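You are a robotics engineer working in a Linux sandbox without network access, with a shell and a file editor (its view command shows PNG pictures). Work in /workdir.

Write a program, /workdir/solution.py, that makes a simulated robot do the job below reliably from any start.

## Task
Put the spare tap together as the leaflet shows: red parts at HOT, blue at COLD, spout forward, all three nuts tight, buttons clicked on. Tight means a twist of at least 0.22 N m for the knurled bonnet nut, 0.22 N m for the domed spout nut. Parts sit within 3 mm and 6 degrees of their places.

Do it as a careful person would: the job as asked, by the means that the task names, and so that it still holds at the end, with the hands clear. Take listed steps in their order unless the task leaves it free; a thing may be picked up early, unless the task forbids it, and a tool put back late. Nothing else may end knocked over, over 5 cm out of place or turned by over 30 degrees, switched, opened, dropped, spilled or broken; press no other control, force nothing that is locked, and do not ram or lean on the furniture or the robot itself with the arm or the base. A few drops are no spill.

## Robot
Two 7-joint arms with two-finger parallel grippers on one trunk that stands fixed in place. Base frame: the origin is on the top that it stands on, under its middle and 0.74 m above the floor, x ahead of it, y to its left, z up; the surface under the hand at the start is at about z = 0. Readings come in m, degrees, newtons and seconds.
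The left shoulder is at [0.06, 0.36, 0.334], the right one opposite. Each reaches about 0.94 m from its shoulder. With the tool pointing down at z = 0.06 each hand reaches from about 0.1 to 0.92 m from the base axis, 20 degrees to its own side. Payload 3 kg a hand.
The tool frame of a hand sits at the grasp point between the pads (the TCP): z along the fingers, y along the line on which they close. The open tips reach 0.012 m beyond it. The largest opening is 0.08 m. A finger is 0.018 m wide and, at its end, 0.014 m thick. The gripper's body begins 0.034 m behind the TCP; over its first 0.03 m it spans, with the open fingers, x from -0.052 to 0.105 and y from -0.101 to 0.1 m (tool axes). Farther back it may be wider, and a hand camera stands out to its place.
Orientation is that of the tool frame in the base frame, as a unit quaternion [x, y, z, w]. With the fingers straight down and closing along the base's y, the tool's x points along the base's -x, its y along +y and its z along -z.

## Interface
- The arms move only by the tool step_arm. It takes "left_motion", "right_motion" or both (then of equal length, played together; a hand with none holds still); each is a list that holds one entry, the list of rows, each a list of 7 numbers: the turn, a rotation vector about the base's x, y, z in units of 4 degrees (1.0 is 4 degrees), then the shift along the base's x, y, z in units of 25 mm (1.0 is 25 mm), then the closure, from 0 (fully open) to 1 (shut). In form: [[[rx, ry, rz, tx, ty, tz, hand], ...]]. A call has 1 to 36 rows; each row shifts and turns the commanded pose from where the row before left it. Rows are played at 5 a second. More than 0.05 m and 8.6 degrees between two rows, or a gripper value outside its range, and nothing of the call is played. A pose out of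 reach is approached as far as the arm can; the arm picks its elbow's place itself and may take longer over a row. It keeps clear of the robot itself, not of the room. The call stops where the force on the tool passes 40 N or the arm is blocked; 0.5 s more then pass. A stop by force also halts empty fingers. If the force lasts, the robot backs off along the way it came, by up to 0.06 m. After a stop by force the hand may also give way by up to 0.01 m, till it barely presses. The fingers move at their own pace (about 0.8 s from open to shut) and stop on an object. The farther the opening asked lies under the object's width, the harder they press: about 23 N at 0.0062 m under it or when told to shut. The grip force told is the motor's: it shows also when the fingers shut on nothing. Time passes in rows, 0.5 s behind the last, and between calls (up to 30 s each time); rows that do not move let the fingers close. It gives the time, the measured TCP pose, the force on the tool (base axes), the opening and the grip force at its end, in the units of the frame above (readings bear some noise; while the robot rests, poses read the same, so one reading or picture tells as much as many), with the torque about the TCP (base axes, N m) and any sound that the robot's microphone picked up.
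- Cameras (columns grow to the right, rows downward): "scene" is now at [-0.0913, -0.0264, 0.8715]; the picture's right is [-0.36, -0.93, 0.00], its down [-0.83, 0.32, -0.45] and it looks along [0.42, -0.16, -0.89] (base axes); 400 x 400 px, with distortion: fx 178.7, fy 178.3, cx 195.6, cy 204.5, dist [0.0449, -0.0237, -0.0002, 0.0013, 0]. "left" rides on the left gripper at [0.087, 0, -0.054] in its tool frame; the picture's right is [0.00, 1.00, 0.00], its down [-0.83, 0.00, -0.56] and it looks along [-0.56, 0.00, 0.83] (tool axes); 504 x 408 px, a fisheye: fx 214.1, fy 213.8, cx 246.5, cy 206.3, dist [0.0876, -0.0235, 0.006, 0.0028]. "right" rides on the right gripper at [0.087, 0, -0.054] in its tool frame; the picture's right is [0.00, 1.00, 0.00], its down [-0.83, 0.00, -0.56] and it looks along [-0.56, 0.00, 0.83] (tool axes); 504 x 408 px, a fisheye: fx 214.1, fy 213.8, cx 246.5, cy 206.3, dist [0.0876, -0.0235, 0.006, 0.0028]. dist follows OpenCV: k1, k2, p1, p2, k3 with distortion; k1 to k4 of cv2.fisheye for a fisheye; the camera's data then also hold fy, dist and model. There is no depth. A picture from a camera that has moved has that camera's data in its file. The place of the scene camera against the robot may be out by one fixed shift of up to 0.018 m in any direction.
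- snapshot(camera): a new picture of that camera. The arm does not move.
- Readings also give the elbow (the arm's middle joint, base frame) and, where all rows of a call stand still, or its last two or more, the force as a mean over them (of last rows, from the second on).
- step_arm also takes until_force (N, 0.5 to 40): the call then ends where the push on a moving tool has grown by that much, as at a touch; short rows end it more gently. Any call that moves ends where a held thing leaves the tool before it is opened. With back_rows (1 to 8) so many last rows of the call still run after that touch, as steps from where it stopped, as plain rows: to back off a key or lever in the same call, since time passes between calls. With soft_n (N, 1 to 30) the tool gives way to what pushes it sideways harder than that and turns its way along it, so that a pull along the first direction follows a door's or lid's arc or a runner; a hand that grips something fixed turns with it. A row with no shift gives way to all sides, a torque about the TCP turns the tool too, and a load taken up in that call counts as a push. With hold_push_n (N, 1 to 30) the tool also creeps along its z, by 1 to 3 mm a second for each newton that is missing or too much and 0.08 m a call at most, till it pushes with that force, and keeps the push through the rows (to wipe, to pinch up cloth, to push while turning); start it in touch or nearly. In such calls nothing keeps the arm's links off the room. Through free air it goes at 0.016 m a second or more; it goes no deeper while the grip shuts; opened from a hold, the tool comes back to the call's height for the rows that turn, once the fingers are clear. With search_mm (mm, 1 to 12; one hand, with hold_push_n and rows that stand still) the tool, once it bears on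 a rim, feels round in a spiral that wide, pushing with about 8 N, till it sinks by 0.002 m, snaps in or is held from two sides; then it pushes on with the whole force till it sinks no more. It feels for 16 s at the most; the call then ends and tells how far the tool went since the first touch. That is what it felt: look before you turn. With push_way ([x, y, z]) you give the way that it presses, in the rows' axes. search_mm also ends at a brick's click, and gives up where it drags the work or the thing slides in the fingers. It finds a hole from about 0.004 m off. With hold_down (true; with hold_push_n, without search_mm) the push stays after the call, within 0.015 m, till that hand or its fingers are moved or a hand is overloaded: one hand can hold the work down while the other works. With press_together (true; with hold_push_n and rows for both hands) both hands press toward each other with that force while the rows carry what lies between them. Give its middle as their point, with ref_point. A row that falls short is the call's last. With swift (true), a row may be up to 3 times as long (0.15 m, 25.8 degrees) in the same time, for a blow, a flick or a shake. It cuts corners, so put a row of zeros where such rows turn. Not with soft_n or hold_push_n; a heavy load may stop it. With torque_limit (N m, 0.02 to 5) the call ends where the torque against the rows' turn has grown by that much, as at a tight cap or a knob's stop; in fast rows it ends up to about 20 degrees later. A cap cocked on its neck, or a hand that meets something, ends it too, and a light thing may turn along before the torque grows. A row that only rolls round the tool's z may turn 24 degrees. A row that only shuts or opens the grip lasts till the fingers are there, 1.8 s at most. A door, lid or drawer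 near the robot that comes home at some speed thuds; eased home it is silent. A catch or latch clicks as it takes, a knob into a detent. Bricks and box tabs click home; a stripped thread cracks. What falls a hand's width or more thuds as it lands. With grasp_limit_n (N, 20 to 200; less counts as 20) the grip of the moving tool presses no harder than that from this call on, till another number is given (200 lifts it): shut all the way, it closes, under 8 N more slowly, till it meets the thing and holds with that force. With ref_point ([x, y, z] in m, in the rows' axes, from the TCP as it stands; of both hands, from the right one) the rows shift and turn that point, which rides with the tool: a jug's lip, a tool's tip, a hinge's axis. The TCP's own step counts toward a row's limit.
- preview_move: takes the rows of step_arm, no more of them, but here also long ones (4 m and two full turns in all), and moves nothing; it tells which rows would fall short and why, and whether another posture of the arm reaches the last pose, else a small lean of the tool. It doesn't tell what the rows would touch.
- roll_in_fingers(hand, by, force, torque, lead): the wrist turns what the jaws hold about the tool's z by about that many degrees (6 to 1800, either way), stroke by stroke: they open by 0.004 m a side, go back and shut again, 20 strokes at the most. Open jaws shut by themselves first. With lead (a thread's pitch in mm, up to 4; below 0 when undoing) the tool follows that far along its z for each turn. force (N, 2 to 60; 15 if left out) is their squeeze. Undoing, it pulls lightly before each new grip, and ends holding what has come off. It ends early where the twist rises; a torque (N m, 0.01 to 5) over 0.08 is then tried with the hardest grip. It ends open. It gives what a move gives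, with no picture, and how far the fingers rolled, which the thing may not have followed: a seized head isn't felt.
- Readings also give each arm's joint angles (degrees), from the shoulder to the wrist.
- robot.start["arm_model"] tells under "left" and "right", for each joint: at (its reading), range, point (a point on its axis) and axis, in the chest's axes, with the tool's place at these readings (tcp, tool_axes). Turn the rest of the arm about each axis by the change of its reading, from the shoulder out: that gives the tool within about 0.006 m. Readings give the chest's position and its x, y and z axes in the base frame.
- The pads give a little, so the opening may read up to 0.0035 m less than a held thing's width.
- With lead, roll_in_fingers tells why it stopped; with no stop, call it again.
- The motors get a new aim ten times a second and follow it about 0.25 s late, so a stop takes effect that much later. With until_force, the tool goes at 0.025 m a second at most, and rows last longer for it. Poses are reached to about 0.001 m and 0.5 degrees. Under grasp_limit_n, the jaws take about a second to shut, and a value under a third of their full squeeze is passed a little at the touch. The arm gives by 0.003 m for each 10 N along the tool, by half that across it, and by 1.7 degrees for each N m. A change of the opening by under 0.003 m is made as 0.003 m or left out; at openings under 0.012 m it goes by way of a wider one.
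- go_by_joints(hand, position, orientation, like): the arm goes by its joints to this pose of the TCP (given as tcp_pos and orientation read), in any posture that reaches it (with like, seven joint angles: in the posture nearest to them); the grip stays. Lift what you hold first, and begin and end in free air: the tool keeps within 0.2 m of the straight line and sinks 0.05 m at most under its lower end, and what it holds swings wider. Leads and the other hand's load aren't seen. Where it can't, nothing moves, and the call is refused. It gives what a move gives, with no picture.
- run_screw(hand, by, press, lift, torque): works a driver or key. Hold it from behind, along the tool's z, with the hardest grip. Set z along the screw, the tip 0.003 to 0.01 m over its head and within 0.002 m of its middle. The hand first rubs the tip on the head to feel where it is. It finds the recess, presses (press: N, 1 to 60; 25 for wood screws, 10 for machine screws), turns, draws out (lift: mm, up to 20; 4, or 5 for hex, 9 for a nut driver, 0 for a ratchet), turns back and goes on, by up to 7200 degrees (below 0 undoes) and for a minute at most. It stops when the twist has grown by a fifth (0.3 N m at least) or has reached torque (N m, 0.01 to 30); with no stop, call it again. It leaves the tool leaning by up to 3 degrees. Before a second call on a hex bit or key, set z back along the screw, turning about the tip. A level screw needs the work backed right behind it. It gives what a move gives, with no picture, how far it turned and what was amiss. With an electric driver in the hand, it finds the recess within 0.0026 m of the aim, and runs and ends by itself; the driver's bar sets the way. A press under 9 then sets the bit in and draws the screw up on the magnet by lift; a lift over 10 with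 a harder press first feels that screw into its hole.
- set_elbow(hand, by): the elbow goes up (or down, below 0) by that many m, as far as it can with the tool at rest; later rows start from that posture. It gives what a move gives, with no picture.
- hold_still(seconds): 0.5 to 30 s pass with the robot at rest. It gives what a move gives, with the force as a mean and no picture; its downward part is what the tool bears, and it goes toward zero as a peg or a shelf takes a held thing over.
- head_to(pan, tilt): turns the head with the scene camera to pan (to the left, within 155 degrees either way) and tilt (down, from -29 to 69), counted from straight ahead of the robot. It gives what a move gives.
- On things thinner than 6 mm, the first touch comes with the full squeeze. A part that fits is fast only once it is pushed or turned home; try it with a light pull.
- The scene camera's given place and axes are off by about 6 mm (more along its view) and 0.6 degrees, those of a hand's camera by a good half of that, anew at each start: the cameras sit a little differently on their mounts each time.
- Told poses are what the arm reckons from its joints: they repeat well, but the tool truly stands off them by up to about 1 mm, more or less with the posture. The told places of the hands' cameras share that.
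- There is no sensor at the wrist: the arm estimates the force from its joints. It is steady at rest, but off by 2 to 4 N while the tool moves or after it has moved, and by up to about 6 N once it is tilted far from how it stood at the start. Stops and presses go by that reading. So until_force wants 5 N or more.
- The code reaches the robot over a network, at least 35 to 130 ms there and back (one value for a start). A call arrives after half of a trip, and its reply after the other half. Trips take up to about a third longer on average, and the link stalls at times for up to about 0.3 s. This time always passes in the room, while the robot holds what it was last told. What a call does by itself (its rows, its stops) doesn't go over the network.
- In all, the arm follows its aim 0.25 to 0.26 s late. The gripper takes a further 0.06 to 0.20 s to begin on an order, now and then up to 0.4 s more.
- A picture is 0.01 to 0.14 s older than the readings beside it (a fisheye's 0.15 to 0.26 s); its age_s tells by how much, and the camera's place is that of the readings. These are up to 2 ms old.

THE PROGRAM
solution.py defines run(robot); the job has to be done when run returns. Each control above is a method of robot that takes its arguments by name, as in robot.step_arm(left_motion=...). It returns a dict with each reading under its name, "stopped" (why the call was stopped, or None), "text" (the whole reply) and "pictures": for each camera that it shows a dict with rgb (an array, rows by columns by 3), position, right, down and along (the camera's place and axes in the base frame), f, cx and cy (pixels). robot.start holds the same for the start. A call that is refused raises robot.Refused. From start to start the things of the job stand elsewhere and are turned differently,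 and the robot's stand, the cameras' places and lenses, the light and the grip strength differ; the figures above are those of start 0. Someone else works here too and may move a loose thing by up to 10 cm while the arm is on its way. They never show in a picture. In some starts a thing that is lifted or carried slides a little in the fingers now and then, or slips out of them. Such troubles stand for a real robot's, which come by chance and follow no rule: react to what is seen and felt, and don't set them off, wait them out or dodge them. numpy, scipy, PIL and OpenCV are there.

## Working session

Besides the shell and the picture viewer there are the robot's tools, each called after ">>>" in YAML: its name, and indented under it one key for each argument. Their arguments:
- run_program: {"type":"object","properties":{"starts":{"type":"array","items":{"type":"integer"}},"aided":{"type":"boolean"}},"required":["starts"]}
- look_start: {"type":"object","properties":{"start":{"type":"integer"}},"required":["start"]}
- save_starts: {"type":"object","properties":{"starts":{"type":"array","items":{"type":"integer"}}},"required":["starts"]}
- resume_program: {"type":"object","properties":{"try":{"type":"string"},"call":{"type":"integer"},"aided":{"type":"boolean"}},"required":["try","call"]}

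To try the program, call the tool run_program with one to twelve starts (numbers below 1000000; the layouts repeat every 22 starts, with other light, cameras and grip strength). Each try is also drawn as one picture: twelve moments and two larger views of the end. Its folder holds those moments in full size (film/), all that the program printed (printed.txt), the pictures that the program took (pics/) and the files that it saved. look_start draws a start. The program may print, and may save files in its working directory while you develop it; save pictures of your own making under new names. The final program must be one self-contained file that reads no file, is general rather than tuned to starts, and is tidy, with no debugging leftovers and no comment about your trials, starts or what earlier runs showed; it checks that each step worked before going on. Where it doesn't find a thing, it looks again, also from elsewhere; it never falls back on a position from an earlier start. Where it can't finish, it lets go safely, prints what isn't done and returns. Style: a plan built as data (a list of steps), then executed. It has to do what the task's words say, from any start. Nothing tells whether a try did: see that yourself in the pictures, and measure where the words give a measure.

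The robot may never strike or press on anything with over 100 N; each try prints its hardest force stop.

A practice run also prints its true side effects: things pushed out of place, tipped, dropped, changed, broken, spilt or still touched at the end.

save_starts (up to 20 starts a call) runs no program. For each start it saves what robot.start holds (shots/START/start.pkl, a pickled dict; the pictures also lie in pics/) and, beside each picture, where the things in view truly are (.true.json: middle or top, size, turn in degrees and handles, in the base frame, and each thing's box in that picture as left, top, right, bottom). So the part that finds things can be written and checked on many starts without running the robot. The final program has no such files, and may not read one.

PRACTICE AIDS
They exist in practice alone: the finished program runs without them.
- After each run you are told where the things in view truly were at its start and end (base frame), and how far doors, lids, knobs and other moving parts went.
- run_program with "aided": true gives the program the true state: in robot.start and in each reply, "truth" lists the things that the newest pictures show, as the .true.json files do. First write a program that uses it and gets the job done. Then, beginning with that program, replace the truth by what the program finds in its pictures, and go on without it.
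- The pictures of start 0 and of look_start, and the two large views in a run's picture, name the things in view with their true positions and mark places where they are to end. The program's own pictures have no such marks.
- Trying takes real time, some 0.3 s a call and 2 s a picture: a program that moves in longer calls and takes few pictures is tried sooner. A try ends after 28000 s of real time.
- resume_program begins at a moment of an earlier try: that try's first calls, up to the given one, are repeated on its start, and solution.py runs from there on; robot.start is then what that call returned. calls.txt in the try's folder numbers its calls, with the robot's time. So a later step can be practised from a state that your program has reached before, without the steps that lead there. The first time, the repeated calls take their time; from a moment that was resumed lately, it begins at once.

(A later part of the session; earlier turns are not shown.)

```bash
cd /workdir; cat src/a_head.py src/g_arm.py src/h_bench.py
```

```text
"""Assemble the spare tap as its leaflet shows.

The hand cameras survey the table, find the tap and calibrate themselves on
its three brass ports. The leaflet is held as a list of steps; each step finds
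its part, picks it, fits it and checks the result before the next one begins.

Lengths are in metres and angles in degrees, in the robot's base frame, unless
a table says millimetres.
"""
import collections
import copy
import functools
import itertools
from dataclasses import dataclass, field, replace

import cv2
import numpy as np
from scipy import ndimage, stats
from scipy.spatial.transform import Rotation

MM = 0.001
UP = np.array([0.0, 0.0, 1.0])


class Trouble(Exception):
    """Something did not go as it should; the step may be tried again."""


# ---------------------------------------------------------------- geometry

def vec(*values):
    return np.array(values, float)


def unit(v):
    return v / (np.linalg.norm(v, axis=-1, keepdims=True) + 1e-12)


def cross(a, b):
    return a[..., [1, 2, 0]] * b[..., [2, 0, 1]] - a[..., [2, 0, 1]] * b[..., [1, 2, 0]]


def length(v):
    return float(np.linalg.norm(v))


def turn(axis, degrees):
    """Rotation matrix about 'x', 'y', 'z' or a vector."""
    axis = np.eye(3)["xyz".index(axis)] if isinstance(axis, str) else unit(axis)
    return Rotation.from_rotvec(axis * degrees, degrees=True).as_matrix()


def wrap(degrees):
    return (degrees + 180.0) % 360.0 - 180.0


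def bearing(v):
    return float(np.degrees(np.arctan2(v[1], v[0])))


def angle_between(a, b):
    return float(np.degrees(np.arccos(np.clip(unit(a) @ unit(b), -1, 1))))


def angle_apart(one, other):
    """Between two orientations."""
    return float(np.degrees(Rotation.from_matrix(one @ other.T).magnitude()))


@dataclass
class Pose:
    """A place and an orientation; a @ b puts b, given in a's frame, into a's parent frame."""
    p: np.ndarray
    R: np.ndarray = field(default_factory=lambda: np.eye(3))

    def __matmul__(self, other):
        if isinstance(other, Pose):
            return Pose(self.p + self.R @ other.p, self.R @ other.R)
        return self.p + np.asarray(other) @ self.R.T

    def __add__(self, shift):
        return Pose(self.p + shift, self.R)

    def inverse(self):
        return Pose(-self.R.T @ self.p, self.R.T)

    def local(self, points):
        return (np.asarray(points) - self.p) @ self.R

    def nudged(self, change):
        """Shifted by change[:3] and turned about its own origin by change[3:] (radians)."""
        return Pose(self.p + change[:3], Rotation.from_rotvec(change[3:]).as_matrix() @ self.R)


def pointing_down(yaw=0.0, pitch=0.0, roll=0.0):
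    """Tool orientation; the camera looks along yaw, and pitch raises it over the fingers."""
    return turn("z", yaw) @ turn("x", roll) @ turn("y", pitch) @ np.diag([-1.0, 1.0, -1.0])


# ---------------------------------------------------------------- arms

FULL_OPENING = 0.08
WRIST_BACK, WRIST_ASIDE = 0.207, 0.088      # the wrist's centre from the TCP
WRIST_REACH = (0.215, 0.712)                # of the wrist's centre from the shoulder
TWIST_RANGE = 150.0                         # either side of the middle
TUCKED = 0.36                               # from the shoulder, for a swing round it


def straight(start, goal, stride=0.03, swing=7.5):
    """Poses on the straight way to the goal, a row apart."""
    spin = Rotation.from_matrix(goal.R @ start.R.T).as_rotvec()
    count = max(1, int(np.ceil(max(length(goal.p - start.p) / stride, np.degrees(length(spin)) / swing))))
    return [start.nudged(np.concatenate([goal.p - start.p, spin]) * k / count) for k in range(1, count + 1)]


def camera_at(place, orientation):
    """The tool's pose that puts its camera at this place."""
    return Pose(place - orientation @ CAMERA_MOUNT.p, orientation)


class Arm:
    """One arm: its readings, its reach, its moves and its camera."""

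    def __init__(self, robot, side):
        self.robot, self.side = robot, side
        self.sign = 1 if side == "left" else -1
        self.shoulder = np.array(robot.start["chest position"]) + robot.start["arm_model"][side]["point"][0]
        self.twist_middle = -45.0 * self.sign
        self.parking = self.from_polar((60 * self.sign, TUCKED, 0.36, 0, 0, 0))
        self.correction, self.gain = np.zeros(6), np.ones(3)
        self.closure = 0.0
        self.held = None        # a sighting in the tool's frame
        self.snags = []         # poses that the hand was kept from reaching, each with a cost for trying it again
        self.heard = ""
        self._read(robot.start)

    def _read(self, reply):
        def value(name):
            return np.array(reply[f"{self.side}_{name}"], float)
        self.pose = Pose(value("tcp_pos"), Rotation.from_quat(value("orientation")).as_matrix())
        self.force, self.opening, self.elbow = value("wrist_force"), float(value("opening")), value("elbow")
        self.heard += "".join(line for line in reply.get("text", "").splitlines() if line.startswith("heard"))
        return reply.get("stopped")

    # Poses about the shoulder: azimuth, radius, height, lean (two numbers) and twist.

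    def polar(self, pose):
        offset = pose.p - self.shoulder
        azimuth = bearing(offset)
        local = turn("z", -azimuth) @ pose.R @ pointing_down()
        lean = unit(cross(UP, local[:, 2])) * angle_between(UP, local[:, 2])
        twist = bearing((Rotation.from_rotvec(-lean, degrees=True).as_matrix() @ local)[:, 0])
        twist = self.twist_middle + wrap(twist - self.twist_middle)
        return vec(azimuth, length(offset[:2]), pose.p[2], lean[0], lean[1], twist)

    def from_polar(self, polar):
        azimuth, radius, height, lean_x, lean_y, twist = polar
        place = self.shoulder * (1, 1, 0) + turn("z", azimuth) @ vec(radius, 0, height)
        lean = Rotation.from_rotvec([lean_x, lean_y, 0], degrees=True).as_matrix()
        return Pose(place, turn("z", azimuth) @ lean @ pointing_down(twist))

    def twist(self, pose):
        """The wrist's twist from the middle of its range."""
        return self.polar(pose)[5] - self.twist_middle

    def wrist(self, pose):
        """Where the wrist's centre is when the tool has this pose."""
        along = pose.R[:, 2]
        flange = pose.p - WRIST_BACK * along
        outward = unit((flange - self.shoulder) * (1, 1, 0))
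        return flange - WRIST_ASIDE * unit(cross(along, cross(UP, outward)))

    def spare_reach(self, pose):
        span = length(self.wrist(pose) - self.shoulder)
        return min(span - WRIST_REACH[0], WRIST_REACH[1] - span)

    def reaches(self, pose):
        return self.spare_reach(pose) > 0 and abs(self.twist(pose)) < TWIST_RANGE

    def within_reach(self, pose):
        """The pose, moved toward or away from the shoulder as far as the reach needs."""
        outward = unit((pose.p - self.shoulder) * (1, 1, 0))
        shifts = sorted(np.arange(-0.3, 0.3, 0.005), key=abs)
        return next((pose + outward * s for s in shifts if self.spare_reach(pose + outward * s) > 0.012), pose)

    def tucked(self, pose):
        """The pose, drawn in toward the shoulder."""
        offset = (pose.p - self.shoulder) * (1, 1, 0)
        return self.within_reach(pose + unit(offset) * min(TUCKED - length(offset), 0))

    def arc(self, start, goal):
        """A way round the shoulder that keeps the wrist's twist within its range."""
        a, b = self.polar(start), self.polar(goal)
        change = b - a
        shift = np.hypot(np.radians(change[0]) * max(a[1], b[1]), length(change[1:3]))
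        lean = np.radians(length(a[3:5]) + length(b[3:5]))
        swing = abs(change[0] + change[5]) + length(change[3:5]) + abs(change[0]) * lean
        count = max(1, int(np.ceil(max(shift / 0.04, swing / 7.8))))
        return [self.from_polar(a + change * k / count) for k in range(1, count + 1)]

    # Moves

    def _motion(self, poses):
        rows, last = [], self.pose
        for pose in poses:
            spin = Rotation.from_matrix(pose.R @ last.R.T).as_rotvec(degrees=True)
            rows.append([*map(float, spin / 4), *map(float, (pose.p - last.p) / 0.025), self.closure])
            last = pose
        return {f"{self.side}_motion": [rows]}

    def can_follow(self, poses):
        samples = poses[::-1][::len(poses) // 30 + 1][::-1]
        return "would fall short" not in self.robot.preview_move(**self._motion(samples))["text"]

    def play(self, poses, give=1.0, **options):
        """Lead the tool through these poses; gives the reason if the move was stopped.

        While the readings agree with the commanded pose, that pose is the steadier of the two and is kept.
        give widens that agreement for moves in which the work bends the arm.
        """
        for first in range(0, len(poses), 36):
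            rows = poses[first:first + 36]
            if first and length(rows[0].p - self.pose.p) > 0.048:
                return "it fell short of its way"
            start, aim = self.pose, rows[-1]
            stopped = self._read(self.robot.step_arm(**self._motion(rows), **options))
            if stopped:
                way = unit(aim.p - start.p)
                aim, give = Pose(start.p + way * ((self.pose.p - start.p) @ way), aim.R), 1.0
            if length(self.pose.p - aim.p) < 1.3 * MM * give and angle_apart(self.pose.R, aim.R) < 0.6 * give:
                self.pose = aim
            if stopped:
                return stopped
        return None

    def follow(self, poses):
        stopped = self.play(list(poses) + [poses[-1]])
        if stopped:
            raise Trouble(f"the {self.side} arm was stopped: {stopped}")
        if length(self.pose.p - poses[-1].p) > 0.012:
            raise Trouble(f"the {self.side} arm fell short of its aim")

    def move(self, goal, stride=0.03):
        self.follow(straight(self.pose, goal, stride))

    def raise_elbow(self):
        """With the elbow swung out the tool stands well off its told place, so the elbow is kept up."""
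        across = unit(cross(UP, self.wrist(self.pose) - self.shoulder))
        for _ in range(2):
            if abs((self.elbow - self.shoulder) @ across) > 0.04:
                self._read(self.robot.set_elbow(hand=self.side, by=0.3))

    def feel(self, goal, force, stride):
        """Move slowly until something resists with this force; tells whether it did."""
        return self.play(straight(self.pose, goal, stride), until_force=force) is not None

    def set_opening(self, opening, **options):
        self.closure = float(np.clip(1 - opening / FULL_OPENING, 0, 1))
        self.play([self.pose], give=4, **options)

    def grips(self):
        """Whether the jaws are shut on something as wide as the part that they are to hold."""
        width = self.held.kind.grip.width
        return self.closure == 1 and max(width - 0.0055, 0.004) < self.opening < width + 0.002

    def look(self):
        self.play([self.pose])
        picture = self.robot.snapshot(camera=self.side)["pictures"][self.side]
        return View(picture, self.pose.p, self.opening, self.correction, self.gain)


# ---------------------------------------------------------------- what is where

TAP_BODY = ((-47, -136, 0), (47, 136, 30)), ((-31, -130, 0), (31, 130, 50)), ((-12, -160, 0), (12, 160, 8))
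WALL_AND_SHELF = ((284, -700, 0), (400, 800, 900)), ((45, -700, 0), (284, -530, 900))      # from the tap
ROBOT_POST = ((-120, -33, 0), (83, 33, 110)), ((-40, -40, 0), (26, 40, 900)), ((-40, -56, 0), (40, 56, 50))
ARM_FLANGE = (((-100, -98, 0), (25, 98, 22)),)
ARM_BASE = Shape.turned([(0, 140, 76), (140, 420, 64)])
MARGINS = (0.0, 0.002, 0.005, 0.010)
BLOCKED = -1.0
HAND_BODY = np.concatenate([box_points(*box, 8 * MM) for box in hand_boxes(0)[:-6]])
WRIST = 0.062 * unit(box_points((-1, -1, -1), (1, 1, 1), 0.25))


def block_tops(frame, boxes):
    return frame @ np.concatenate([box_points(vec(*low[:2], high[2]) * MM, vec(*high) * MM, 1.4 * MM)
                                   for low, high in boxes])


def stamped(heights, *clouds):
    heights = heights.astype(np.float32)
    for points in clouds:
        np.maximum.at(heights, TABLE.cells(points), points[:, 2])
    return heights


@functools.lru_cache(maxsize=64)
def finger_points(opening):
    return np.concatenate([box_points(*box, 4 * MM) for box in hand_boxes(opening)[-6:]])


def hands_gap(one, other):
    """The room between two hands at these poses, with their jaws half open."""
    boxes = hand_boxes(0.048)
    points = other.local(one @ np.concatenate([HAND_BODY, finger_points(0.048)]))
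    points = points[points[:, 2] > -0.13, None]
    return float(np.linalg.norm(np.maximum(boxes[:, 0] - points, points - boxes[:, 1]).clip(0), axis=-1).min(initial=1.0))


class Relief:
    """A height map of what the hands have to keep clear of."""

    def __init__(self, heights):
        heights = cv2.morphologyEx(heights, cv2.MORPH_CLOSE, disc(1))
        self.grown = {}
        for margin in MARGINS:
            grown = cv2.dilate(heights, disc(round(margin / TABLE.cell)))
            self.grown[margin] = np.where(grown > 0, grown + margin, -MM)

    def room(self, points):
        """The widest of the margins by which these points stay clear, or BLOCKED."""
        cells, heights = np.ravel_multi_index(TABLE.cells(points), TABLE.shape), points[:, 2]
        return next((margin for margin in MARGINS[::-1] if (heights > self.grown[margin].take(cells)).all()), BLOCKED)

    def body_room(self, arm, pose):
        points = np.concatenate([pose @ HAND_BODY, arm.wrist(pose) + WRIST])
        return self.room(points) if points[:, 2].min() > 0.005 else BLOCKED


class Bench:
    """What is known about the table: the fixed things, the loose parts and what is on the tap."""

    def __init__(self, tap, arms, views):
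        self.tap = tap
        self.loose, self.fitted = [], []
        self.inspected = []     # places that were looked at from close by
        self.shown = np.zeros(TABLE.shape, np.float32)      # the worth of the best view of each cell
        bases = [Pose(arm.shoulder * (1, 1, 0)) for arm in arms]
        self.fixtures = stamped(np.zeros(TABLE.shape), block_tops(tap, TAP_BODY), block_tops(Pose(np.zeros(3)), ROBOT_POST),
                                *(block_tops(base, ARM_FLANGE) for base in bases), *(base @ ARM_BASE.skin for base in bases))
        self.fixtures = stamped(np.maximum(self.fixtures, leaflet_heights(views, TABLE, TABLE.xy[..., 0] < tap.p[0] + 0.045)),
                                block_tops(Pose(tap.p), WALL_AND_SHELF))
        self.clutter = np.zeros(TABLE.shape)
        self.top = np.zeros(TABLE.shape, bool)      # where the table is known to be, as things stand round it

    def take_stock(self, views):
        """Find the boards, the spout and the small parts."""
        self.screen(views)
        for boxes in (CARTRIDGE_HOLDER, SPOUT_REST):
            frame = find_board(views, TABLE, boxes, self.covered(TABLE))
            if frame:
                self.fixtures = stamped(self.fixtures, block_tops(frame, boxes))
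        self.clutter = clutter(views, TABLE)
        self.note_spout(views, TABLE)
        self.note_parts(views, TABLE)
        standing = [seen.pose.p for seen in self.loose if seen.score > SURE and seen.kind not in (SEAT, SPOUT)]
        standing = np.concatenate([np.stack(TABLE.cells(np.reshape(standing, (-1, 3))), 1),
                                   np.argwhere((self.fixtures > 0) & (TABLE.xy[..., 0] < self.tap.p[0] + 0.05))])
        hull = cv2.convexHull(standing[:, ::-1].astype(np.int32))
        self.top = cv2.dilate(cv2.fillConvexPoly(np.zeros(TABLE.shape, np.uint8), hull, 1), disc(15)) > 0

    def screen(self, views):
        """Tell the views which cells of the table the fixed things hide from them."""
        heights = stamped(self.fixtures, self.tap @ TAP_BRASS.skin, *(seen.skin for seen in self.fitted))
        points = TABLE.at_height(0.014)
        for view in views:
            rays = points[1::3, 1::3] + np.multiply.outer(np.linspace(0.1, 1, 24) ** 2, view.pose.p - points[1::3, 1::3])
            in_sight = (rays[..., 2] > heights[TABLE.cells(rays)]).all(0)
            view.in_sight = cv2.resize(np.uint8(in_sight), TABLE.shape[::-1], interpolation=cv2.INTER_NEAREST) > 0
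            self.shown = np.maximum(self.shown, np.float32(view.worth(points) * view.shows(points)))

    def blind_spot(self):
        """The open place round the tap that the pictures have shown worst."""
        x, y = np.moveaxis(TABLE.xy - self.tap.p[:2], -1, 0)
        unknown = (cv2.dilate(self.fixtures, disc(5)) == 0) & (np.hypot(x, y) < 0.47) & (y > -0.3) & (TABLE.xy[..., 0] > 0.04)
        for place in self.inspected:
            unknown &= np.linalg.norm(TABLE.xy - place[:2], axis=-1) > 0.07
        worth = cv2.blur(np.minimum(cv2.dilate(self.shown, disc(4)), 6), (21, 21))
        return vec(*TABLE.xy.reshape(-1, 2)[np.where(unknown, worth, np.inf).argmin()], 0)

    def covered(self, grid, *more):
        """The cells of a grid that fixed things, and these clouds of points, cover."""
        return cv2.dilate(stamped(self.fixtures, *more), disc(2))[TABLE.cells(grid.xy)] > 0

    def was_inspected(self, seen):
        return any(length((seen.middle - place)[:2]) < 0.05 for place in self.inspected)

    def believed(self):
        """The sightings that a close look has not shown to be doubtful."""
        return [seen for seen in self.loose if seen.score > LIKELY or seen.kind is SPOUT or not self.was_inspected(seen)]

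    def sightings(self, kind):
        """Those that may be a part of this kind, the likeliest first; the tap's own parts lie near it."""
        found = [seen for seen in self.believed() if seen.kind is kind]
        return sorted(found, key=lambda seen: -seen.score * ramp(length(seen.middle - self.tap.p), 0.9, 0.4))

    def note_spout(self, views, grid, last=None):
        seen = find_spout(views, grid, self.fixtures, last)
        if seen:
            self.loose = [other for other in self.loose if other.kind is not SPOUT] + [seen]
        return seen

    def note_parts(self, views, grid):
        """Add what these views show to what is known; gives what they show."""
        spout = [seen.skin for seen in self.sightings(SPOUT)]
        found = sight_parts(views, grid, self.covered(grid, *spout))
        for seen in found:
            rivals = [other for other in self.loose if other.kind is not SPOUT and overlap(seen, other)]
            if all(seen.score > other.score for other in rivals):
                self.loose = [other for other in self.loose if other not in rivals] + [seen]
        return found

    def forget(self, seen):
        self.loose = [other for other in self.loose if other is not seen]

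    def relief(self, without=(), bare_port=None, coming=()):
        """Everything that is there or coming, but for some sightings and for what stands on one port."""
        clouds = [seen.skin for seen in self.believed() if seen not in without]
        for points in (self.tap @ TAP_BRASS.skin, *(seen.skin for seen in (*self.fitted, *coming) if seen not in without)):
            if bare_port:
                points = points[np.linalg.norm((points - self.tap @ PORTS[bare_port])[:, :2], axis=1) > 0.026]
            clouds.append(points)
        return Relief(stamped(self.fixtures, *clouds))
```

```bash
cd /workdir; cat src/i_scout.py src/j_handle.py
```

```text
# ---------------------------------------------------------------- moving about and looking

SWEEPS = {  # camera places and attitudes (x, y, z, yaw, pitch) that cover the table
    "left": ((0.44, 0.2, 0.36, 0, 20), (0.28, 0.2, 0.3, -20, 30), (0.13, 0.12, 0.3, -60, 30), (0.29, 0.02, 0.3, -30, 25)),
    "right": ((0.44, 0.02, 0.36, 20, 20), (0.44, -0.18, 0.36, 10, 20), (0.3, -0.16, 0.3, 20, 25), (0.15, -0.16, 0.3, 60, 30),
              (0.44, -0.38, 0.36, 0, 20), (0.26, -0.36, 0.3, 0, 32), (0.2, -0.58, 0.3, -40, 30)),
}


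class Scout:
    """Takes the arms over the table and keeps the bench's record up to date."""

    def __init__(self, robot):
        self.robot = robot
        self.arms = [Arm(robot, "left"), Arm(robot, "right")]
        self.bench = self.worker = self.helper = None
        self.assembled = []     # the parts as they are to end

    @staticmethod
    def is_clear(arm, poses, relief, margin):
        """Whether the hand and what it holds have this much room at all these poses."""
        ahead = finger_points(round(arm.opening if arm.held else FULL_OPENING * (1 - arm.closure), 3))
        if arm.held:
            ahead = np.concatenate([ahead, arm.held.skin[::3]])
        return all(relief.body_room(arm, pose) >= margin and relief.room(pose @ ahead) >= margin for pose in poses)

    def way(self, arm, goal, relief):
        """Poses that lead up, over and down to the goal, clear of everything; or None."""
        def climb(pose, height):
            return [arm.within_reach(pose + UP * rise) for rise in np.arange(0, max(height - pose.p[2], MM), 0.025)]

        def clear(poses, margin):
            return self.is_clear(arm, poses, relief, margin)
        direct = straight(arm.pose, goal)
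        if len(direct) <= 4 and clear(direct, 0.005) and abs(arm.twist(goal) - arm.twist(arm.pose)) < 60:
            return direct
        for margin, tuck, height in [*itertools.product([0.010], (False, True), (0.19, 0.25, 0.31, 0.37, 0.43)),
                                     *itertools.product([0.0], (False, True), [0.34])]:
            up, down = climb(arm.pose, height), climb(goal, height)[::-1]
            stops = [up[-1], arm.tucked(up[-1]), arm.tucked(down[0]), down[0]] if tuck else [up[-1], down[0]]
            over = [arm.within_reach(pose) for a, b in zip(stops, stops[1:]) for pose in arm.arc(a, b)]
            if clear(over, margin) and clear(down[:-1], 0.0):
                corners = [arm.pose, *up[1:], *over, *down[1:-1], goal]
                return [pose for a, b in zip(corners, corners[1:]) for pose in straight(a, b, 0.046, 8.4)]
        return None

    def try_go(self, arm, goal, relief=None, onward=(), park=True):
        """Travel to the goal if there is a way to it and on to these poses; the other arm first gets out of it."""
        for other in self.arms:
            if park and other is not arm and length(other.pose.p - other.parking.p) > 0.02:
                self.go(other, other.parking, park=False)
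        path = self.way(arm, goal, relief or self.bench.relief())
        if path is None or not arm.can_follow([*path, *onward]):
            return False
        arm.follow(path)
        arm.raise_elbow()
        return True

    def go(self, arm, goal, **options):
        if not self.try_go(arm, goal, **options):
            raise Trouble(f"the {arm.side} arm found no clear way")

    def sweep(self, shift=(0, 0, 0)):
        """Pictures of the whole table, by arm, taken from above everything that stands on it."""
        views = {}
        for arm in self.arms:
            arm.closure = 0.0
            arm.move(arm.within_reach(arm.pose + UP * max(0.36 - arm.pose.p[2], 0)))
            arm.move(arm.tucked(arm.pose))
        for arm in self.arms[::-1]:
            arm.follow(arm.arc(arm.pose, arm.parking))
        for arm in self.arms:
            views[arm] = []
            for *place, yaw, pitch in SWEEPS[arm.side]:
                goal = camera_at(vec(*place) + shift, pointing_down(yaw, pitch))
                arm.follow(arm.arc(arm.pose, arm.within_reach(goal)))
                arm.raise_elbow()
                views[arm].append(arm.look())
            arm.move(arm.tucked(arm.pose))
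            arm.follow(arm.arc(arm.pose, arm.parking))
        return views

    def survey(self):
        """Find the tap, calibrate both cameras on it and take stock of the table."""
        for shift in ((0, 0, 0), (-0.04, 0.05, 0.04)):
            views = self.sweep(shift)
            everything = [view for arm in self.arms for view in views[arm]]
            tap = find_tap(everything)
            if tap:
                break
        else:
            raise Trouble("the tap is nowhere to be seen")
        self.worker, self.helper = sorted(self.arms, key=lambda arm: length(arm.shoulder - tap.p))
        for arm in self.arms:
            arm.gain = white_balance(views[arm], tap)
            for view in views[arm]:
                view.balance(arm.gain)
        self.bench = Bench(tap, self.arms, everything)
        close = {arm: self.round_the_tap(arm) for arm in (self.helper, self.worker)}
        for arm, doubt in ((self.worker, 0.005), (self.helper, 0.0003)):
            arm.correction, tap, share = calibrate(close[arm] + nearest_views(views[arm], tap.p, 3), tap, doubt)
            if arm is self.worker and share < 0.15:
                raise Trouble("the tap's ports do not show clearly enough")
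            for view in views[arm] + close[arm]:
                view.correct(arm.correction)
            if arm is self.worker:
                self.bench = Bench(tap, self.arms, everything)
        beyond = self.peek(tap @ vec(0, -0.26, 0), 180)
        self.bench.take_stock(everything + close[self.worker] + [beyond] * bool(beyond))

    def round_the_tap(self, arm):
        """Pictures of the tap's ports from all sides."""
        views = []
        stops = (("hot", -135), ("post", -80), ("cold", -25), ("post", 25), ("hot", 80), ("cold", 135))
        for port, twist in stops if arm is self.worker else stops[::2]:
            place = self.bench.tap @ (PORTS[port] * (1, 1, 0) + UP * 0.16)
            yaw = bearing(place - arm.shoulder) + arm.twist_middle + twist
            if self.try_go(arm, arm.within_reach(Pose(place, pointing_down(yaw)))):
                views.append(arm.look())
        return views

    def peek(self, point, heading, aside=0.07):
        """A picture of this point from a hand's height, from the side that the heading names; or None."""
        place = point * (1, 1, 0) + turn("z", heading) @ vec(aside, 0, 0.24)
        relief = self.bench.relief()
        for arm in (self.worker, self.helper):
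            if arm.held:
                continue
            arm.closure = 0.0
            poses = [camera_at(place, pointing_down(yaw, pitch)) for yaw in range(0, 360, 30) for pitch in (10, 25, 40)]
            poses = [pose for pose in poses if arm.reaches(pose) and relief.body_room(arm, pose) >= 0.01]
            poses.sort(key=lambda pose: angle_between((pose @ CAMERA_MOUNT).R[:, 2], point - place)
                       + 0.15 * abs(arm.twist(pose) - arm.twist(arm.pose)))
            if any(self.try_go(arm, pose, relief) for pose in poses[:3]):
                return arm.look()
        return None

    def scan(self, point, first_heading=0):
        """Pictures of this point from three sides; the parts that they show are noted."""
        views = [view for k in range(3) for view in [self.peek(point, first_heading + 120 * k)] if view]
        self.bench.inspected.append(point)
        self.bench.screen(views)
        self.bench.note_parts(views, Grid.around(point, 0.17, TABLE.cell))
        return views

    def look_twice(self, arm, point, relief):
        """Pictures of this point from straight above, if there is room for that, and from where the hand is."""
        start = arm.pose
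        shift = (point - (start @ CAMERA_MOUNT).p) * (1, 1, 0)
        for share, rise in itertools.product((1.0, 0.6), (0.02, 0.05, 0.08)) if length(shift) > 0.025 else ():
            raised = start + UP * rise
            path = straight(start, raised) + straight(raised, raised + share * shift)
            if all(map(arm.reaches, path)) and self.is_clear(arm, path, relief, 0.005) and arm.can_follow(path):
                arm.follow(path)
                view = arm.look()
                arm.follow(path[-2::-1] + [start])
                return [view, arm.look()]
        return [arm.look()]


# ---------------------------------------------------------------- taking up and setting down

PLAY = 0.010                        # of the open jaws round a part
TIGHT_JAWS = (0.004, 0.0), (0.012, -0.004), (0.012, 0.004)      # where room is short: play, and how far off the middle
RAKING_JAWS = (0.02, -0.008), (0.02, 0.008), (0.034, -0.015), (0.034, 0.015)      # one finger draws the part in
AWKWARD = 12.0                      # a cost from which a better way is worth a search
BASE_CLEARANCE = 0.094              # that the robot keeps between a hand's body and the axis of an arm's base
MOST_ROLL = 27                      # of a grip in which the spout can be set down upright
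LIFT = 0.04                         # from a grasp to the pose from which the hand looks and comes down
FINGER_COST = {BLOCKED: np.inf, 0.0: 9.0, 0.002: 4.0, 0.005: 1.5, 0.010: 0.0}
BODY_COST = {BLOCKED: np.inf, 0.0: 16.0, 0.002: 9.0, 0.005: 2.5, 0.010: 0.0}


@dataclass
class Approach:
    """A way to come down to a part: the tool's pose in the part's frame, and the jaws' opening.

    To take the part up, grasp is that pose once the jaws have shut, and suits tells whether it can be fitted so.
    To shove it along the table, the tool goes on by the vector shove.
    """
    cost: float
    arm: Arm
    entry: Pose
    opening: float
    grasp: Pose = None
    suits: bool = False
    shove: np.ndarray = None

    def goal(self, seen):
        return seen.pose @ self.entry

    def hover(self, seen):
        return self.arm.within_reach(self.goal(seen) + UP * LIFT)


def least_cost(approaches):
    return min((approach.cost for approach in approaches), default=np.inf)


def unlike(approaches):
    """The approaches without those that are much like a better one."""
    kept = []
    for approach in approaches:
        if all(other.arm is not approach.arm or angle_apart(other.entry.R, approach.entry.R) > 14 for other in kept):
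            kept.append(approach)
            yield approach


def part_grasp(kind, pitch, aside):
    """The tool's pose on an upright part, with the fingertips' lowest corner at the grip's height."""
    R = pointing_down(0, pitch)
    aside = np.clip(aside - np.clip(pitch / 4, -5, 5) * MM, -6 * MM, 6 * MM)
    rise = max((aside - corner) * R[2, 0] for corner in (-0.009, 0.009))
    return Pose(UP * (kind.grip.height + rise) - R @ vec(aside, 0, 0.012), R)


def shoving_poses(kind, way):
    """Poses of the open hand with one fingertip low behind an upright part, or in a ring's hole."""
    behind = 0 * way if kind is RING else -unit(way) * (kind.radius + 0.012)
    for yaw, side, pitch in itertools.product(range(0, 360, 15 if kind is RING else 90), (-1, 1), (-15, 0, 15, 30, 45)):
        R = pointing_down(bearing(way) + yaw, pitch)
        yield Pose(behind + UP * 0.002 - R @ vec(-0.009 * np.sign(pitch), side * (FULL_OPENING / 2 + 0.007), 0.012), R)


def tube_grasp(station, roll, yaw=0.0, pitch=0.0):
    """The tool's pose on the spout's tube; at yaw 0 the camera is on the side of the hub."""
    R = turn("x", roll) @ pointing_down(yaw, pitch)
    return TUBE @ Pose(vec(station, 0, 0) - R @ vec(0, 0, 0.003), R)


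def roll_round_tube(grasp):
    behind = -TUBE.R.T @ grasp.R[:, 2]
    return float(np.degrees(np.arctan2(-behind[1], behind[2])))


def level_roll(spout):
    """The roll round the tube of a grip from straight above."""
    return roll_round_tube(Pose(np.zeros(3), spout.R.T @ pointing_down()))


def part_grasps(seen, tight):
    """Ways to grip a small part, each as (cost, grasp, whether it suits the fitting)."""
    grip = seen.kind.grip
    pitches = (-22, -15, -7, 0, 7, 14, 21, 28, 35, 40, 45, 50) if tight else (-15, 0, 10, 20, 30, 40)
    for pitch, aside in itertools.product(pitches, (-4, 0, 4) if tight else (0,)):
        grasp = part_grasp(seen.kind, pitch, aside * MM)
        suits = abs(pitch) <= grip.lean and (aside == 0 or grip.lean > 0)
        for yaw in range(0, 360, 5 if tight else 10):
            yield abs(pitch) / 12 + abs(aside) / 4, Pose(np.zeros(3), turn("z", yaw)) @ grasp, suits


def sees_through_hub(grasp):
    """Whether the camera looks down the hub's bore in this grip, as it must to lead the spout onto its post."""
    camera = grasp @ CAMERA_MOUNT.p
    return length(camera[:2]) < 0.011 and camera[2] > 0.07 and abs(roll_round_tube(grasp)) < 11


def spout_grasps(seen, tight):
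    """The same for the spout, which is gripped by its tube."""
    level = level_roll(seen.pose)
    grasps = [(abs(station - 0.075) / 0.01 + abs(pitch - 18) / 10 + abs(roll) / 5, tube_grasp(station, roll, 0, pitch))
              for station, roll, pitch in itertools.product((0.067, 0.075, 0.083), (-8, 0, 8), (10, 18, 26)) if abs(level) < 40]
    stations = np.arange(0.03, 0.125, 0.01) if tight else (0.04, 0.055, 0.07, 0.09)
    for station, lean, yaw, pitch in itertools.product(stations, range(-30, 31, 10), (0, 180), range(-15, 50, 15)):
        cost = abs(station - 0.05) / 0.02 + abs(pitch - 5) / 15 + min(abs(wrap(level + lean)), 35) / 15 + abs(lean) / 30
        grasps.append((cost, tube_grasp(station, level + lean, yaw, pitch)))
    return [(cost, grasp, sees_through_hub(grasp)) for cost, grasp in grasps
            if SPOUT_SHAPE.distance(grasp @ HAND_BODY[::3]).min() > 0.004]


class Handler(Scout):
    """Finds parts, takes them up and sets them aside."""

    def rate(self, seen, relief, tight=False, jaws=((PLAY, 0.0),)):
        """The approaches to a part that an arm reaches and that have room."""
        width = seen.kind.grip.width
        for cost, grasp, suits in (spout_grasps if seen.kind is SPOUT else part_grasps)(seen, tight):
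            for play, off in jaws:
                entry = grasp @ Pose(vec(0, off, 0))
                pose = seen.pose @ entry
                fingers = pose @ finger_points(width + play)
                room = FINGER_COST[relief.room(fingers)]
                if room == np.inf or off and relief.room(seen.skin[::7] + off * pose.R[:, 1] + UP * 0.004) == BLOCKED:
                    continue
                total = cost + room + 3 * tight + abs(off) / 0.001 + self.finger_cost(seen, fingers)
                for arm in self.arms:
                    fits = suits and arm is self.worker and abs(off) < 0.005
                    extra = self.arm_cost(arm, pose, relief) + 6 * (not fits)
                    if extra < np.inf:
                        yield Approach(total + extra, arm, entry, width + play, grasp, fits)

    def finger_cost(self, seen, fingers):
        """For fingers that come down on something unknown."""
< truncated lines 294-312 >
... self.bench.relief(without=[seen, *without], coming=coming)
        found = list(self.rate(seen, relief))
        for jaws, awkward in ((TIGHT_JAWS, AWKWARD), (RAKING_JAWS, 2 * AWKWARD)):
            if least_cost(found) > awkward:
                found += self.rate(seen, relief, True, jaws)
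        return sorted(found, key=lambda approach: approach.cost)

    def shoves(self, seen):
        """The ways to shove a small part to where the fixed things leave room to take it up, the best first."""
        bench, found = self.bench, []
        fixed, others, everything = (bench.relief(without=things) for things in (bench.loose, [seen], []))
        for heading, distance in itertools.product(range(0, 360, 15), (0.025, 0.045, 0.07)):
            way = turn("z", heading) @ vec(distance, 0, 0)
            shifts = np.linspace(0, way, 6)
            if others.room(np.concatenate(seen.skin[::7] + shifts[1:, None] + UP * 0.004)) == BLOCKED:
                continue
            then = least_cost(self.rate(Sighting(seen.kind, seen.pose + way), fixed))
            for entry in shoving_poses(seen.kind, way) if then < np.inf else ():
                pose = entry + seen.pose.p
                fingers = pose @ finger_points(FULL_OPENING)
                room = FINGER_COST[others.room(np.concatenate(fingers + shifts[:, None]))]
                if room == np.inf or seen.kind is not RING and BLOCKED in (everything.room(fingers), everything.room(pose @ HAND_BODY)):
                    continue
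                for arm in self.arms:
                    cost = max(self.arm_cost(arm, pose + shift, others) for shift in shifts[::5])
                    cost += then + room + distance / 0.02 + self.finger_cost(seen, fingers)
                    if cost < np.inf:
                        found.append(Approach(cost, arm, entry, FULL_OPENING, shove=way + unit(way) * 0.004))
        return sorted(found, key=lambda approach: approach.cost)

    def look_closely(self, arm, seen, relief):
        """The part as the hand's camera sees it now, or None if it is not there."""
        views = self.look_twice(arm, seen.middle, relief)
        if seen.kind is SPOUT:
            now = fit_spout(views, seen.pose, (3, 2))
            return now if now.score > FAINT and length(now.middle - seen.middle) < 0.006 else None
        self.bench.screen(views)
        now = sight_again([view for view in views if view.shows(seen.middle[None])[0]] or views, seen)
        return now if now.score > 0.36 else None

    def come_down(self, seen, approaches):
        """Bring a hand down to a part by the first approach that has a way; gives that, or None if the part has gone."""
        bench, kind, relief = self.bench, seen.kind, self.bench.relief(without=[seen])
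        for approach in itertools.islice(unlike(approaches), 40):
            arm = approach.arm
            arm.closure = 1 - max(kind.grip.width + PLAY, approach.opening) / FULL_OPENING
            if self.try_go(arm, approach.hover(seen), relief, [approach.goal(seen)]):
                break
            arm.snags.append((approach.goal(seen), 2 * AWKWARD))
        else:
            raise Trouble(f"no arm finds a way to the {kind.name}")
        now = self.look_closely(arm, seen, relief)
        if now is None:
            bench.forget(seen)
            self.look_for(seen)
            return None
        seen.pose = now.pose
        goal = approach.goal(seen)
        arm.closure = 1 - approach.opening / FULL_OPENING
        arm.move(approach.hover(seen))
        if arm.feel(goal, 8, 4 * MM) and arm.pose.p[2] > goal.p[2] + 0.002:
            arm.snags.append((goal, AWKWARD))
            raise Trouble(f"the hand met something over the {kind.name}")
        bench.forget(seen)
        return approach

    def take(self, seen, approaches):
        """Take up a part; gives the approach by which that was done, or None if the part has gone."""
        approach = self.come_down(seen, approaches)
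        if approach:
            arm = approach.arm
            short = arm.pose.R.T @ (approach.goal(seen).p - arm.pose.p)
            self.close_on(arm, Sighting(seen.kind, approach.grasp.inverse() + short))
            arm.move(arm.pose + UP * 0.004)
            arm.move(approach.hover(seen), 0.012)
            self.check_grip(arm)
        return approach

    def shove(self, seen, most_cost):
        """Shove a part out of a tight place; tells whether there was a way to."""
        shoves = [approach for approach in self.shoves(seen) if approach.cost < most_cost] if seen.kind is not SPOUT else []
        approach = shoves and self.come_down(seen, shoves)
        if approach:
            arm = approach.arm
            arm.feel(arm.pose + approach.shove, 12, 4 * MM)
            arm.move(arm.pose + unit(approach.shove) * -0.002)
            self.withdraw(arm)
            self.look_for(Sighting(seen.kind, seen.pose + approach.shove))
        return bool(shoves)

    @staticmethod
    def withdraw(arm):
        arm.move(arm.within_reach(arm.pose + UP * 0.05), 0.012)

    def close_on(self, arm, held, squeeze=None):
        arm.play([arm.pose])
        arm.set_opening(0, grasp_limit_n=squeeze or held.kind.grip.squeeze)
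        arm.play([arm.pose] * 2, give=4)
        arm.held = held
        self.check_grip(arm)

    @staticmethod
    def check_grip(arm):
        if not arm.grips():
            raise Trouble(f"the {arm.held.kind.name} is not between the fingers as it should be")

    @staticmethod
    def let_go(arm):
        """Open the jaws; gives the part as it then stands."""
        seen = Sighting(arm.held.kind, arm.pose @ arm.held.pose, arm.held.score)
        arm.set_opening(seen.kind.grip.width + PLAY)
        arm.held = None
        return seen

    def passes(self, giving, taker):
        """The grips in which the other hand can take the spout from this one, each as (cost, angle between the hands, grasp)."""
        for apart, station in itertools.product(range(100, 191, 10), (0.04, 0.085, 0.1, 0.115, 0.125)):
            grasp = tube_grasp(station, roll_round_tube(giving) + taker.sign * apart, 0 if taker is self.worker else 180)
            gap = min(hands_gap(giving, grasp + grasp.R[:, 2] * -back) for back in (0, 0.03, 0.06))
            if gap > 0.006 and SPOUT_SHAPE.distance(grasp @ HAND_BODY[::3]).min() > 0.004:
                yield ramp(gap, 0.016, 0.006) + abs(apart - 150) / 200 + 4 * station * (taker is self.worker), apart, grasp

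    def pass_spout(self, giver, taker, apart, grasp):
        """The hands meet ahead of the robot, each leaning to its own side, with the tube pointing at the chest."""
        roll = roll_round_tube(giver.held.pose.inverse())
        tube = Pose(vec(0.44, 0, 0.29), turn("z", 180) @ turn("x", giver.sign * apart / 2 - roll))
        self.go(giver, tube @ TUBE.inverse() @ giver.held.pose.inverse(), park=False)
        goal = giver.pose @ giver.held.pose @ grasp
        taker.closure = 0.4
        self.go(taker, goal + goal.R[:, 2] * -0.13, park=False)
        taker.move(goal + goal.R[:, 2] * -0.06)
        if taker.feel(goal, 8, 5 * MM):
            taker.move(goal + goal.R[:, 2] * -0.13)
            raise Trouble("the hands met")
        self.close_on(taker, Sighting(SPOUT, grasp.inverse()))
        self.let_go(giver)
        giver.set_opening(0.048)
        giver.move(giver.pose + giver.pose.R[:, 2] * -0.13)
        self.check_grip(taker)

    def hand_over(self):
        """Pass the spout to the other hand and back, so that the working hand grips it more nearly from above."""
        worker, helper = self.worker, self.helper
        theres = self.passes(worker.held.pose.inverse(), helper) if worker.held else [(0, None, helper.held.pose.inverse())]
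        options = [(abs(roll_round_tube(back[2])) / 15 + there[0] + back[0], there[1:], back[1:])
                   for there in theres for back in self.passes(there[2], worker)]
        if not options:
            raise Trouble("the other hand has no room on the spout")
        _, there, back = min(options, key=lambda option: option[0])
        if worker.held:
            self.pass_spout(worker, helper, *there)
        self.pass_spout(helper, worker, *back)

    def right_the_spout(self, arm):
        """Pass the spout from hand to hand until it can be set down upright; gives the arm that then holds it."""
        for _ in range(3):
            if abs(roll_round_tube(arm.held.pose.inverse())) < MOST_ROLL:
                break
            self.hand_over()
            arm = self.worker
        return arm

    def bare_spots(self, arm):
        """Poses for what the hand holds, on bare spots that the working arm reaches well; the best first."""
        bench, held = self.bench, arm.held
        relief = bench.relief(coming=self.assembled)
        heights = relief.grown[0.0]
        to_any, to_tall = (ndimage.distance_transform_edt(~taken) * TABLE.cell
                           for taken in ((heights > 0) | (bench.clutter > 0.5) | ~bench.top, heights > 0.04))
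        bare = np.minimum(to_any, to_tall / 2)
        spots = [xy for xy in TABLE.xy[::8, ::8].reshape(-1, 2) if 0.32 < length(xy - self.worker.shoulder[:2]) < 0.65
                 and length(xy - self.helper.shoulder[:2]) > 0.3 and 0.15 < xy[0] < bench.tap.p[0] + 0.03 and xy[1] < 0.22]
        attitude, skin = SPOUT_AT_REST if held.kind is SPOUT else np.eye(3), held.kind.shape.skin[::5]
        options = []
        for yaw in range(0, 360, 30):
            R = turn("z", yaw) @ attitude
            points = skin @ R.T
            for xy in spots:
                part = Pose(vec(*(xy - points[:, :2].mean(0)), -points[:, 2].min()), R)
                gap = min(bare[TABLE.cells(part.p + points)].min(), 0.04)
                if gap > 0.008 and (held.kind is not SPOUT or self.arm_cost(self.worker, part @ tube_grasp(0.075, 0, 0, 18), relief) < 4):
                    options.append((length(xy - arm.pose.p[:2]) / 30 + abs(wrap(yaw)) / 1e5 - gap, part))
        return [part for _, part in sorted(options, key=lambda option: option[0])]

    def set_aside(self, arm):
        """Set what the hand holds down on a bare spot."""
        if arm.held.kind is SPOUT:
            arm = self.right_the_spout(arm)
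        relief = self.bench.relief()
        poses = (part @ arm.held.pose.inverse() for part in self.bare_spots(arm))
        poses = (pose for pose in poses
                 if arm.reaches(pose) and arm.reaches(pose + UP * LIFT) and relief.body_room(arm, pose) >= 0.005)
        for pose in itertools.islice(poses, 0, 120, 4):
            if self.try_go(arm, pose + UP * LIFT, relief):
                break
        else:
            raise Trouble(f"there is no bare spot for the {arm.held.kind.name}")
        if not arm.feel(pose + UP * 0.006, 6, 4 * MM):
            arm.feel(pose + UP * -0.002, 6, 1.2 * MM)
        seen = self.let_go(arm)
        if seen.kind is not SPOUT:
            seen.pose = Pose(seen.pose.p * (1, 1, 0))
        self.bench.loose.append(seen)
        arm.move(arm.pose + UP * LIFT)
        if seen.kind is SPOUT:
            self.look_for(seen)

    def look_for(self, last):
        """Look round the place where a part was last known to be."""
        views = self.scan(last.middle, 40 * len(self.bench.inspected))
        if last.kind is SPOUT:
            self.bench.note_spout(views, Grid.around(last.middle, 0.2, TABLE.cell), last.pose)

    def move_aside(self, seen, most_cost=np.inf):
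        """Take a part to a bare spot; tells whether that was done."""
        approaches = [approach for approach in self.approaches(seen) if approach.cost < most_cost]
        approach = approaches and self.take(seen, approaches)
        if approach:
            self.bench.clutter[TABLE.cells(seen.skin)] = 1
            self.set_aside(approach.arm)
        return bool(approach)

    def find(self, kind, count=1):
        """So many sure sightings of this kind; while they are lacking, the hands look again and from elsewhere."""
        bench = self.bench

        def in_a_blind_spot():
            self.look_for(Sighting(kind, Pose(bench.blind_spot() - kind.shape.skin.mean(0))))

        def round_the_spout():
            for spout in bench.sightings(SPOUT):
                self.scan(spout.middle, 60)

        def under_the_spout():
            for spout in bench.sightings(SPOUT):
                if self.move_aside(spout):
                    self.scan(spout.middle)

        def everywhere():
            views = [view for pictures in self.sweep((-0.04, 0.05, 0.02)).values() for view in pictures]
            bench.screen(views)
            if kind is SPOUT:
                bench.note_spout(views, TABLE)
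            bench.note_parts(views, TABLE)
        searches = iter([round_the_spout, *[in_a_blind_spot] * 3, under_the_spout, everywhere, *[in_a_blind_spot] * 2])
        while True:
            found = bench.sightings(kind)[:count]
            doubtful = next((seen for seen in found if seen.score < SURE and not bench.was_inspected(seen)), None)
            if doubtful:
                bench.forget(doubtful)
                self.look_for(doubtful)
            elif len(found) == count:
                return found
            elif search := next(searches, None):
                search()
            else:
                raise Trouble(f"a {kind.name} is nowhere to be seen")

    def make_room(self, seen, cost):
        """Deal with a neighbour that makes this part hard to take up; tells whether there was one."""
        def gap(other):
            return other.kind.shape.distance(other.pose.local(seen.skin[::20])).min()
        neighbours = sorted((other for other in self.bench.believed() if other is not seen and gap(other) < 0.11), key=gap)
        hindering = []
        for other in neighbours:
            hindering.append(other)
            if least_cost(self.approaches(seen, without=hindering)) < cost - AWKWARD:
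                if other.score < LIKELY and not self.bench.was_inspected(other):
                    self.bench.forget(other)
                    self.look_for(other)
                    return True
                return self.move_aside(other, cost)
        return False

    def fetch(self, kind):
        """Bring a part of this kind into the working hand, in a grip that suits its fitting."""
        regrips = 0
        for _ in range(8):
            seen = self.find(kind)[0]
            approaches = sorted(self.approaches(seen), key=lambda approach: approach.cost + 10 * regrips * (not approach.suits))
            cost = least_cost(approaches)
            if cost > 2 * AWKWARD and (self.shove(seen, cost - 4) or self.make_room(seen, cost)):
                continue
            approach = self.take(seen, approaches)
            if approach and approach.suits:
                return
            if approach:
                self.set_aside(approach.arm)
                regrips += 1
        raise Trouble(f"the {kind.name} could not be taken up")
```

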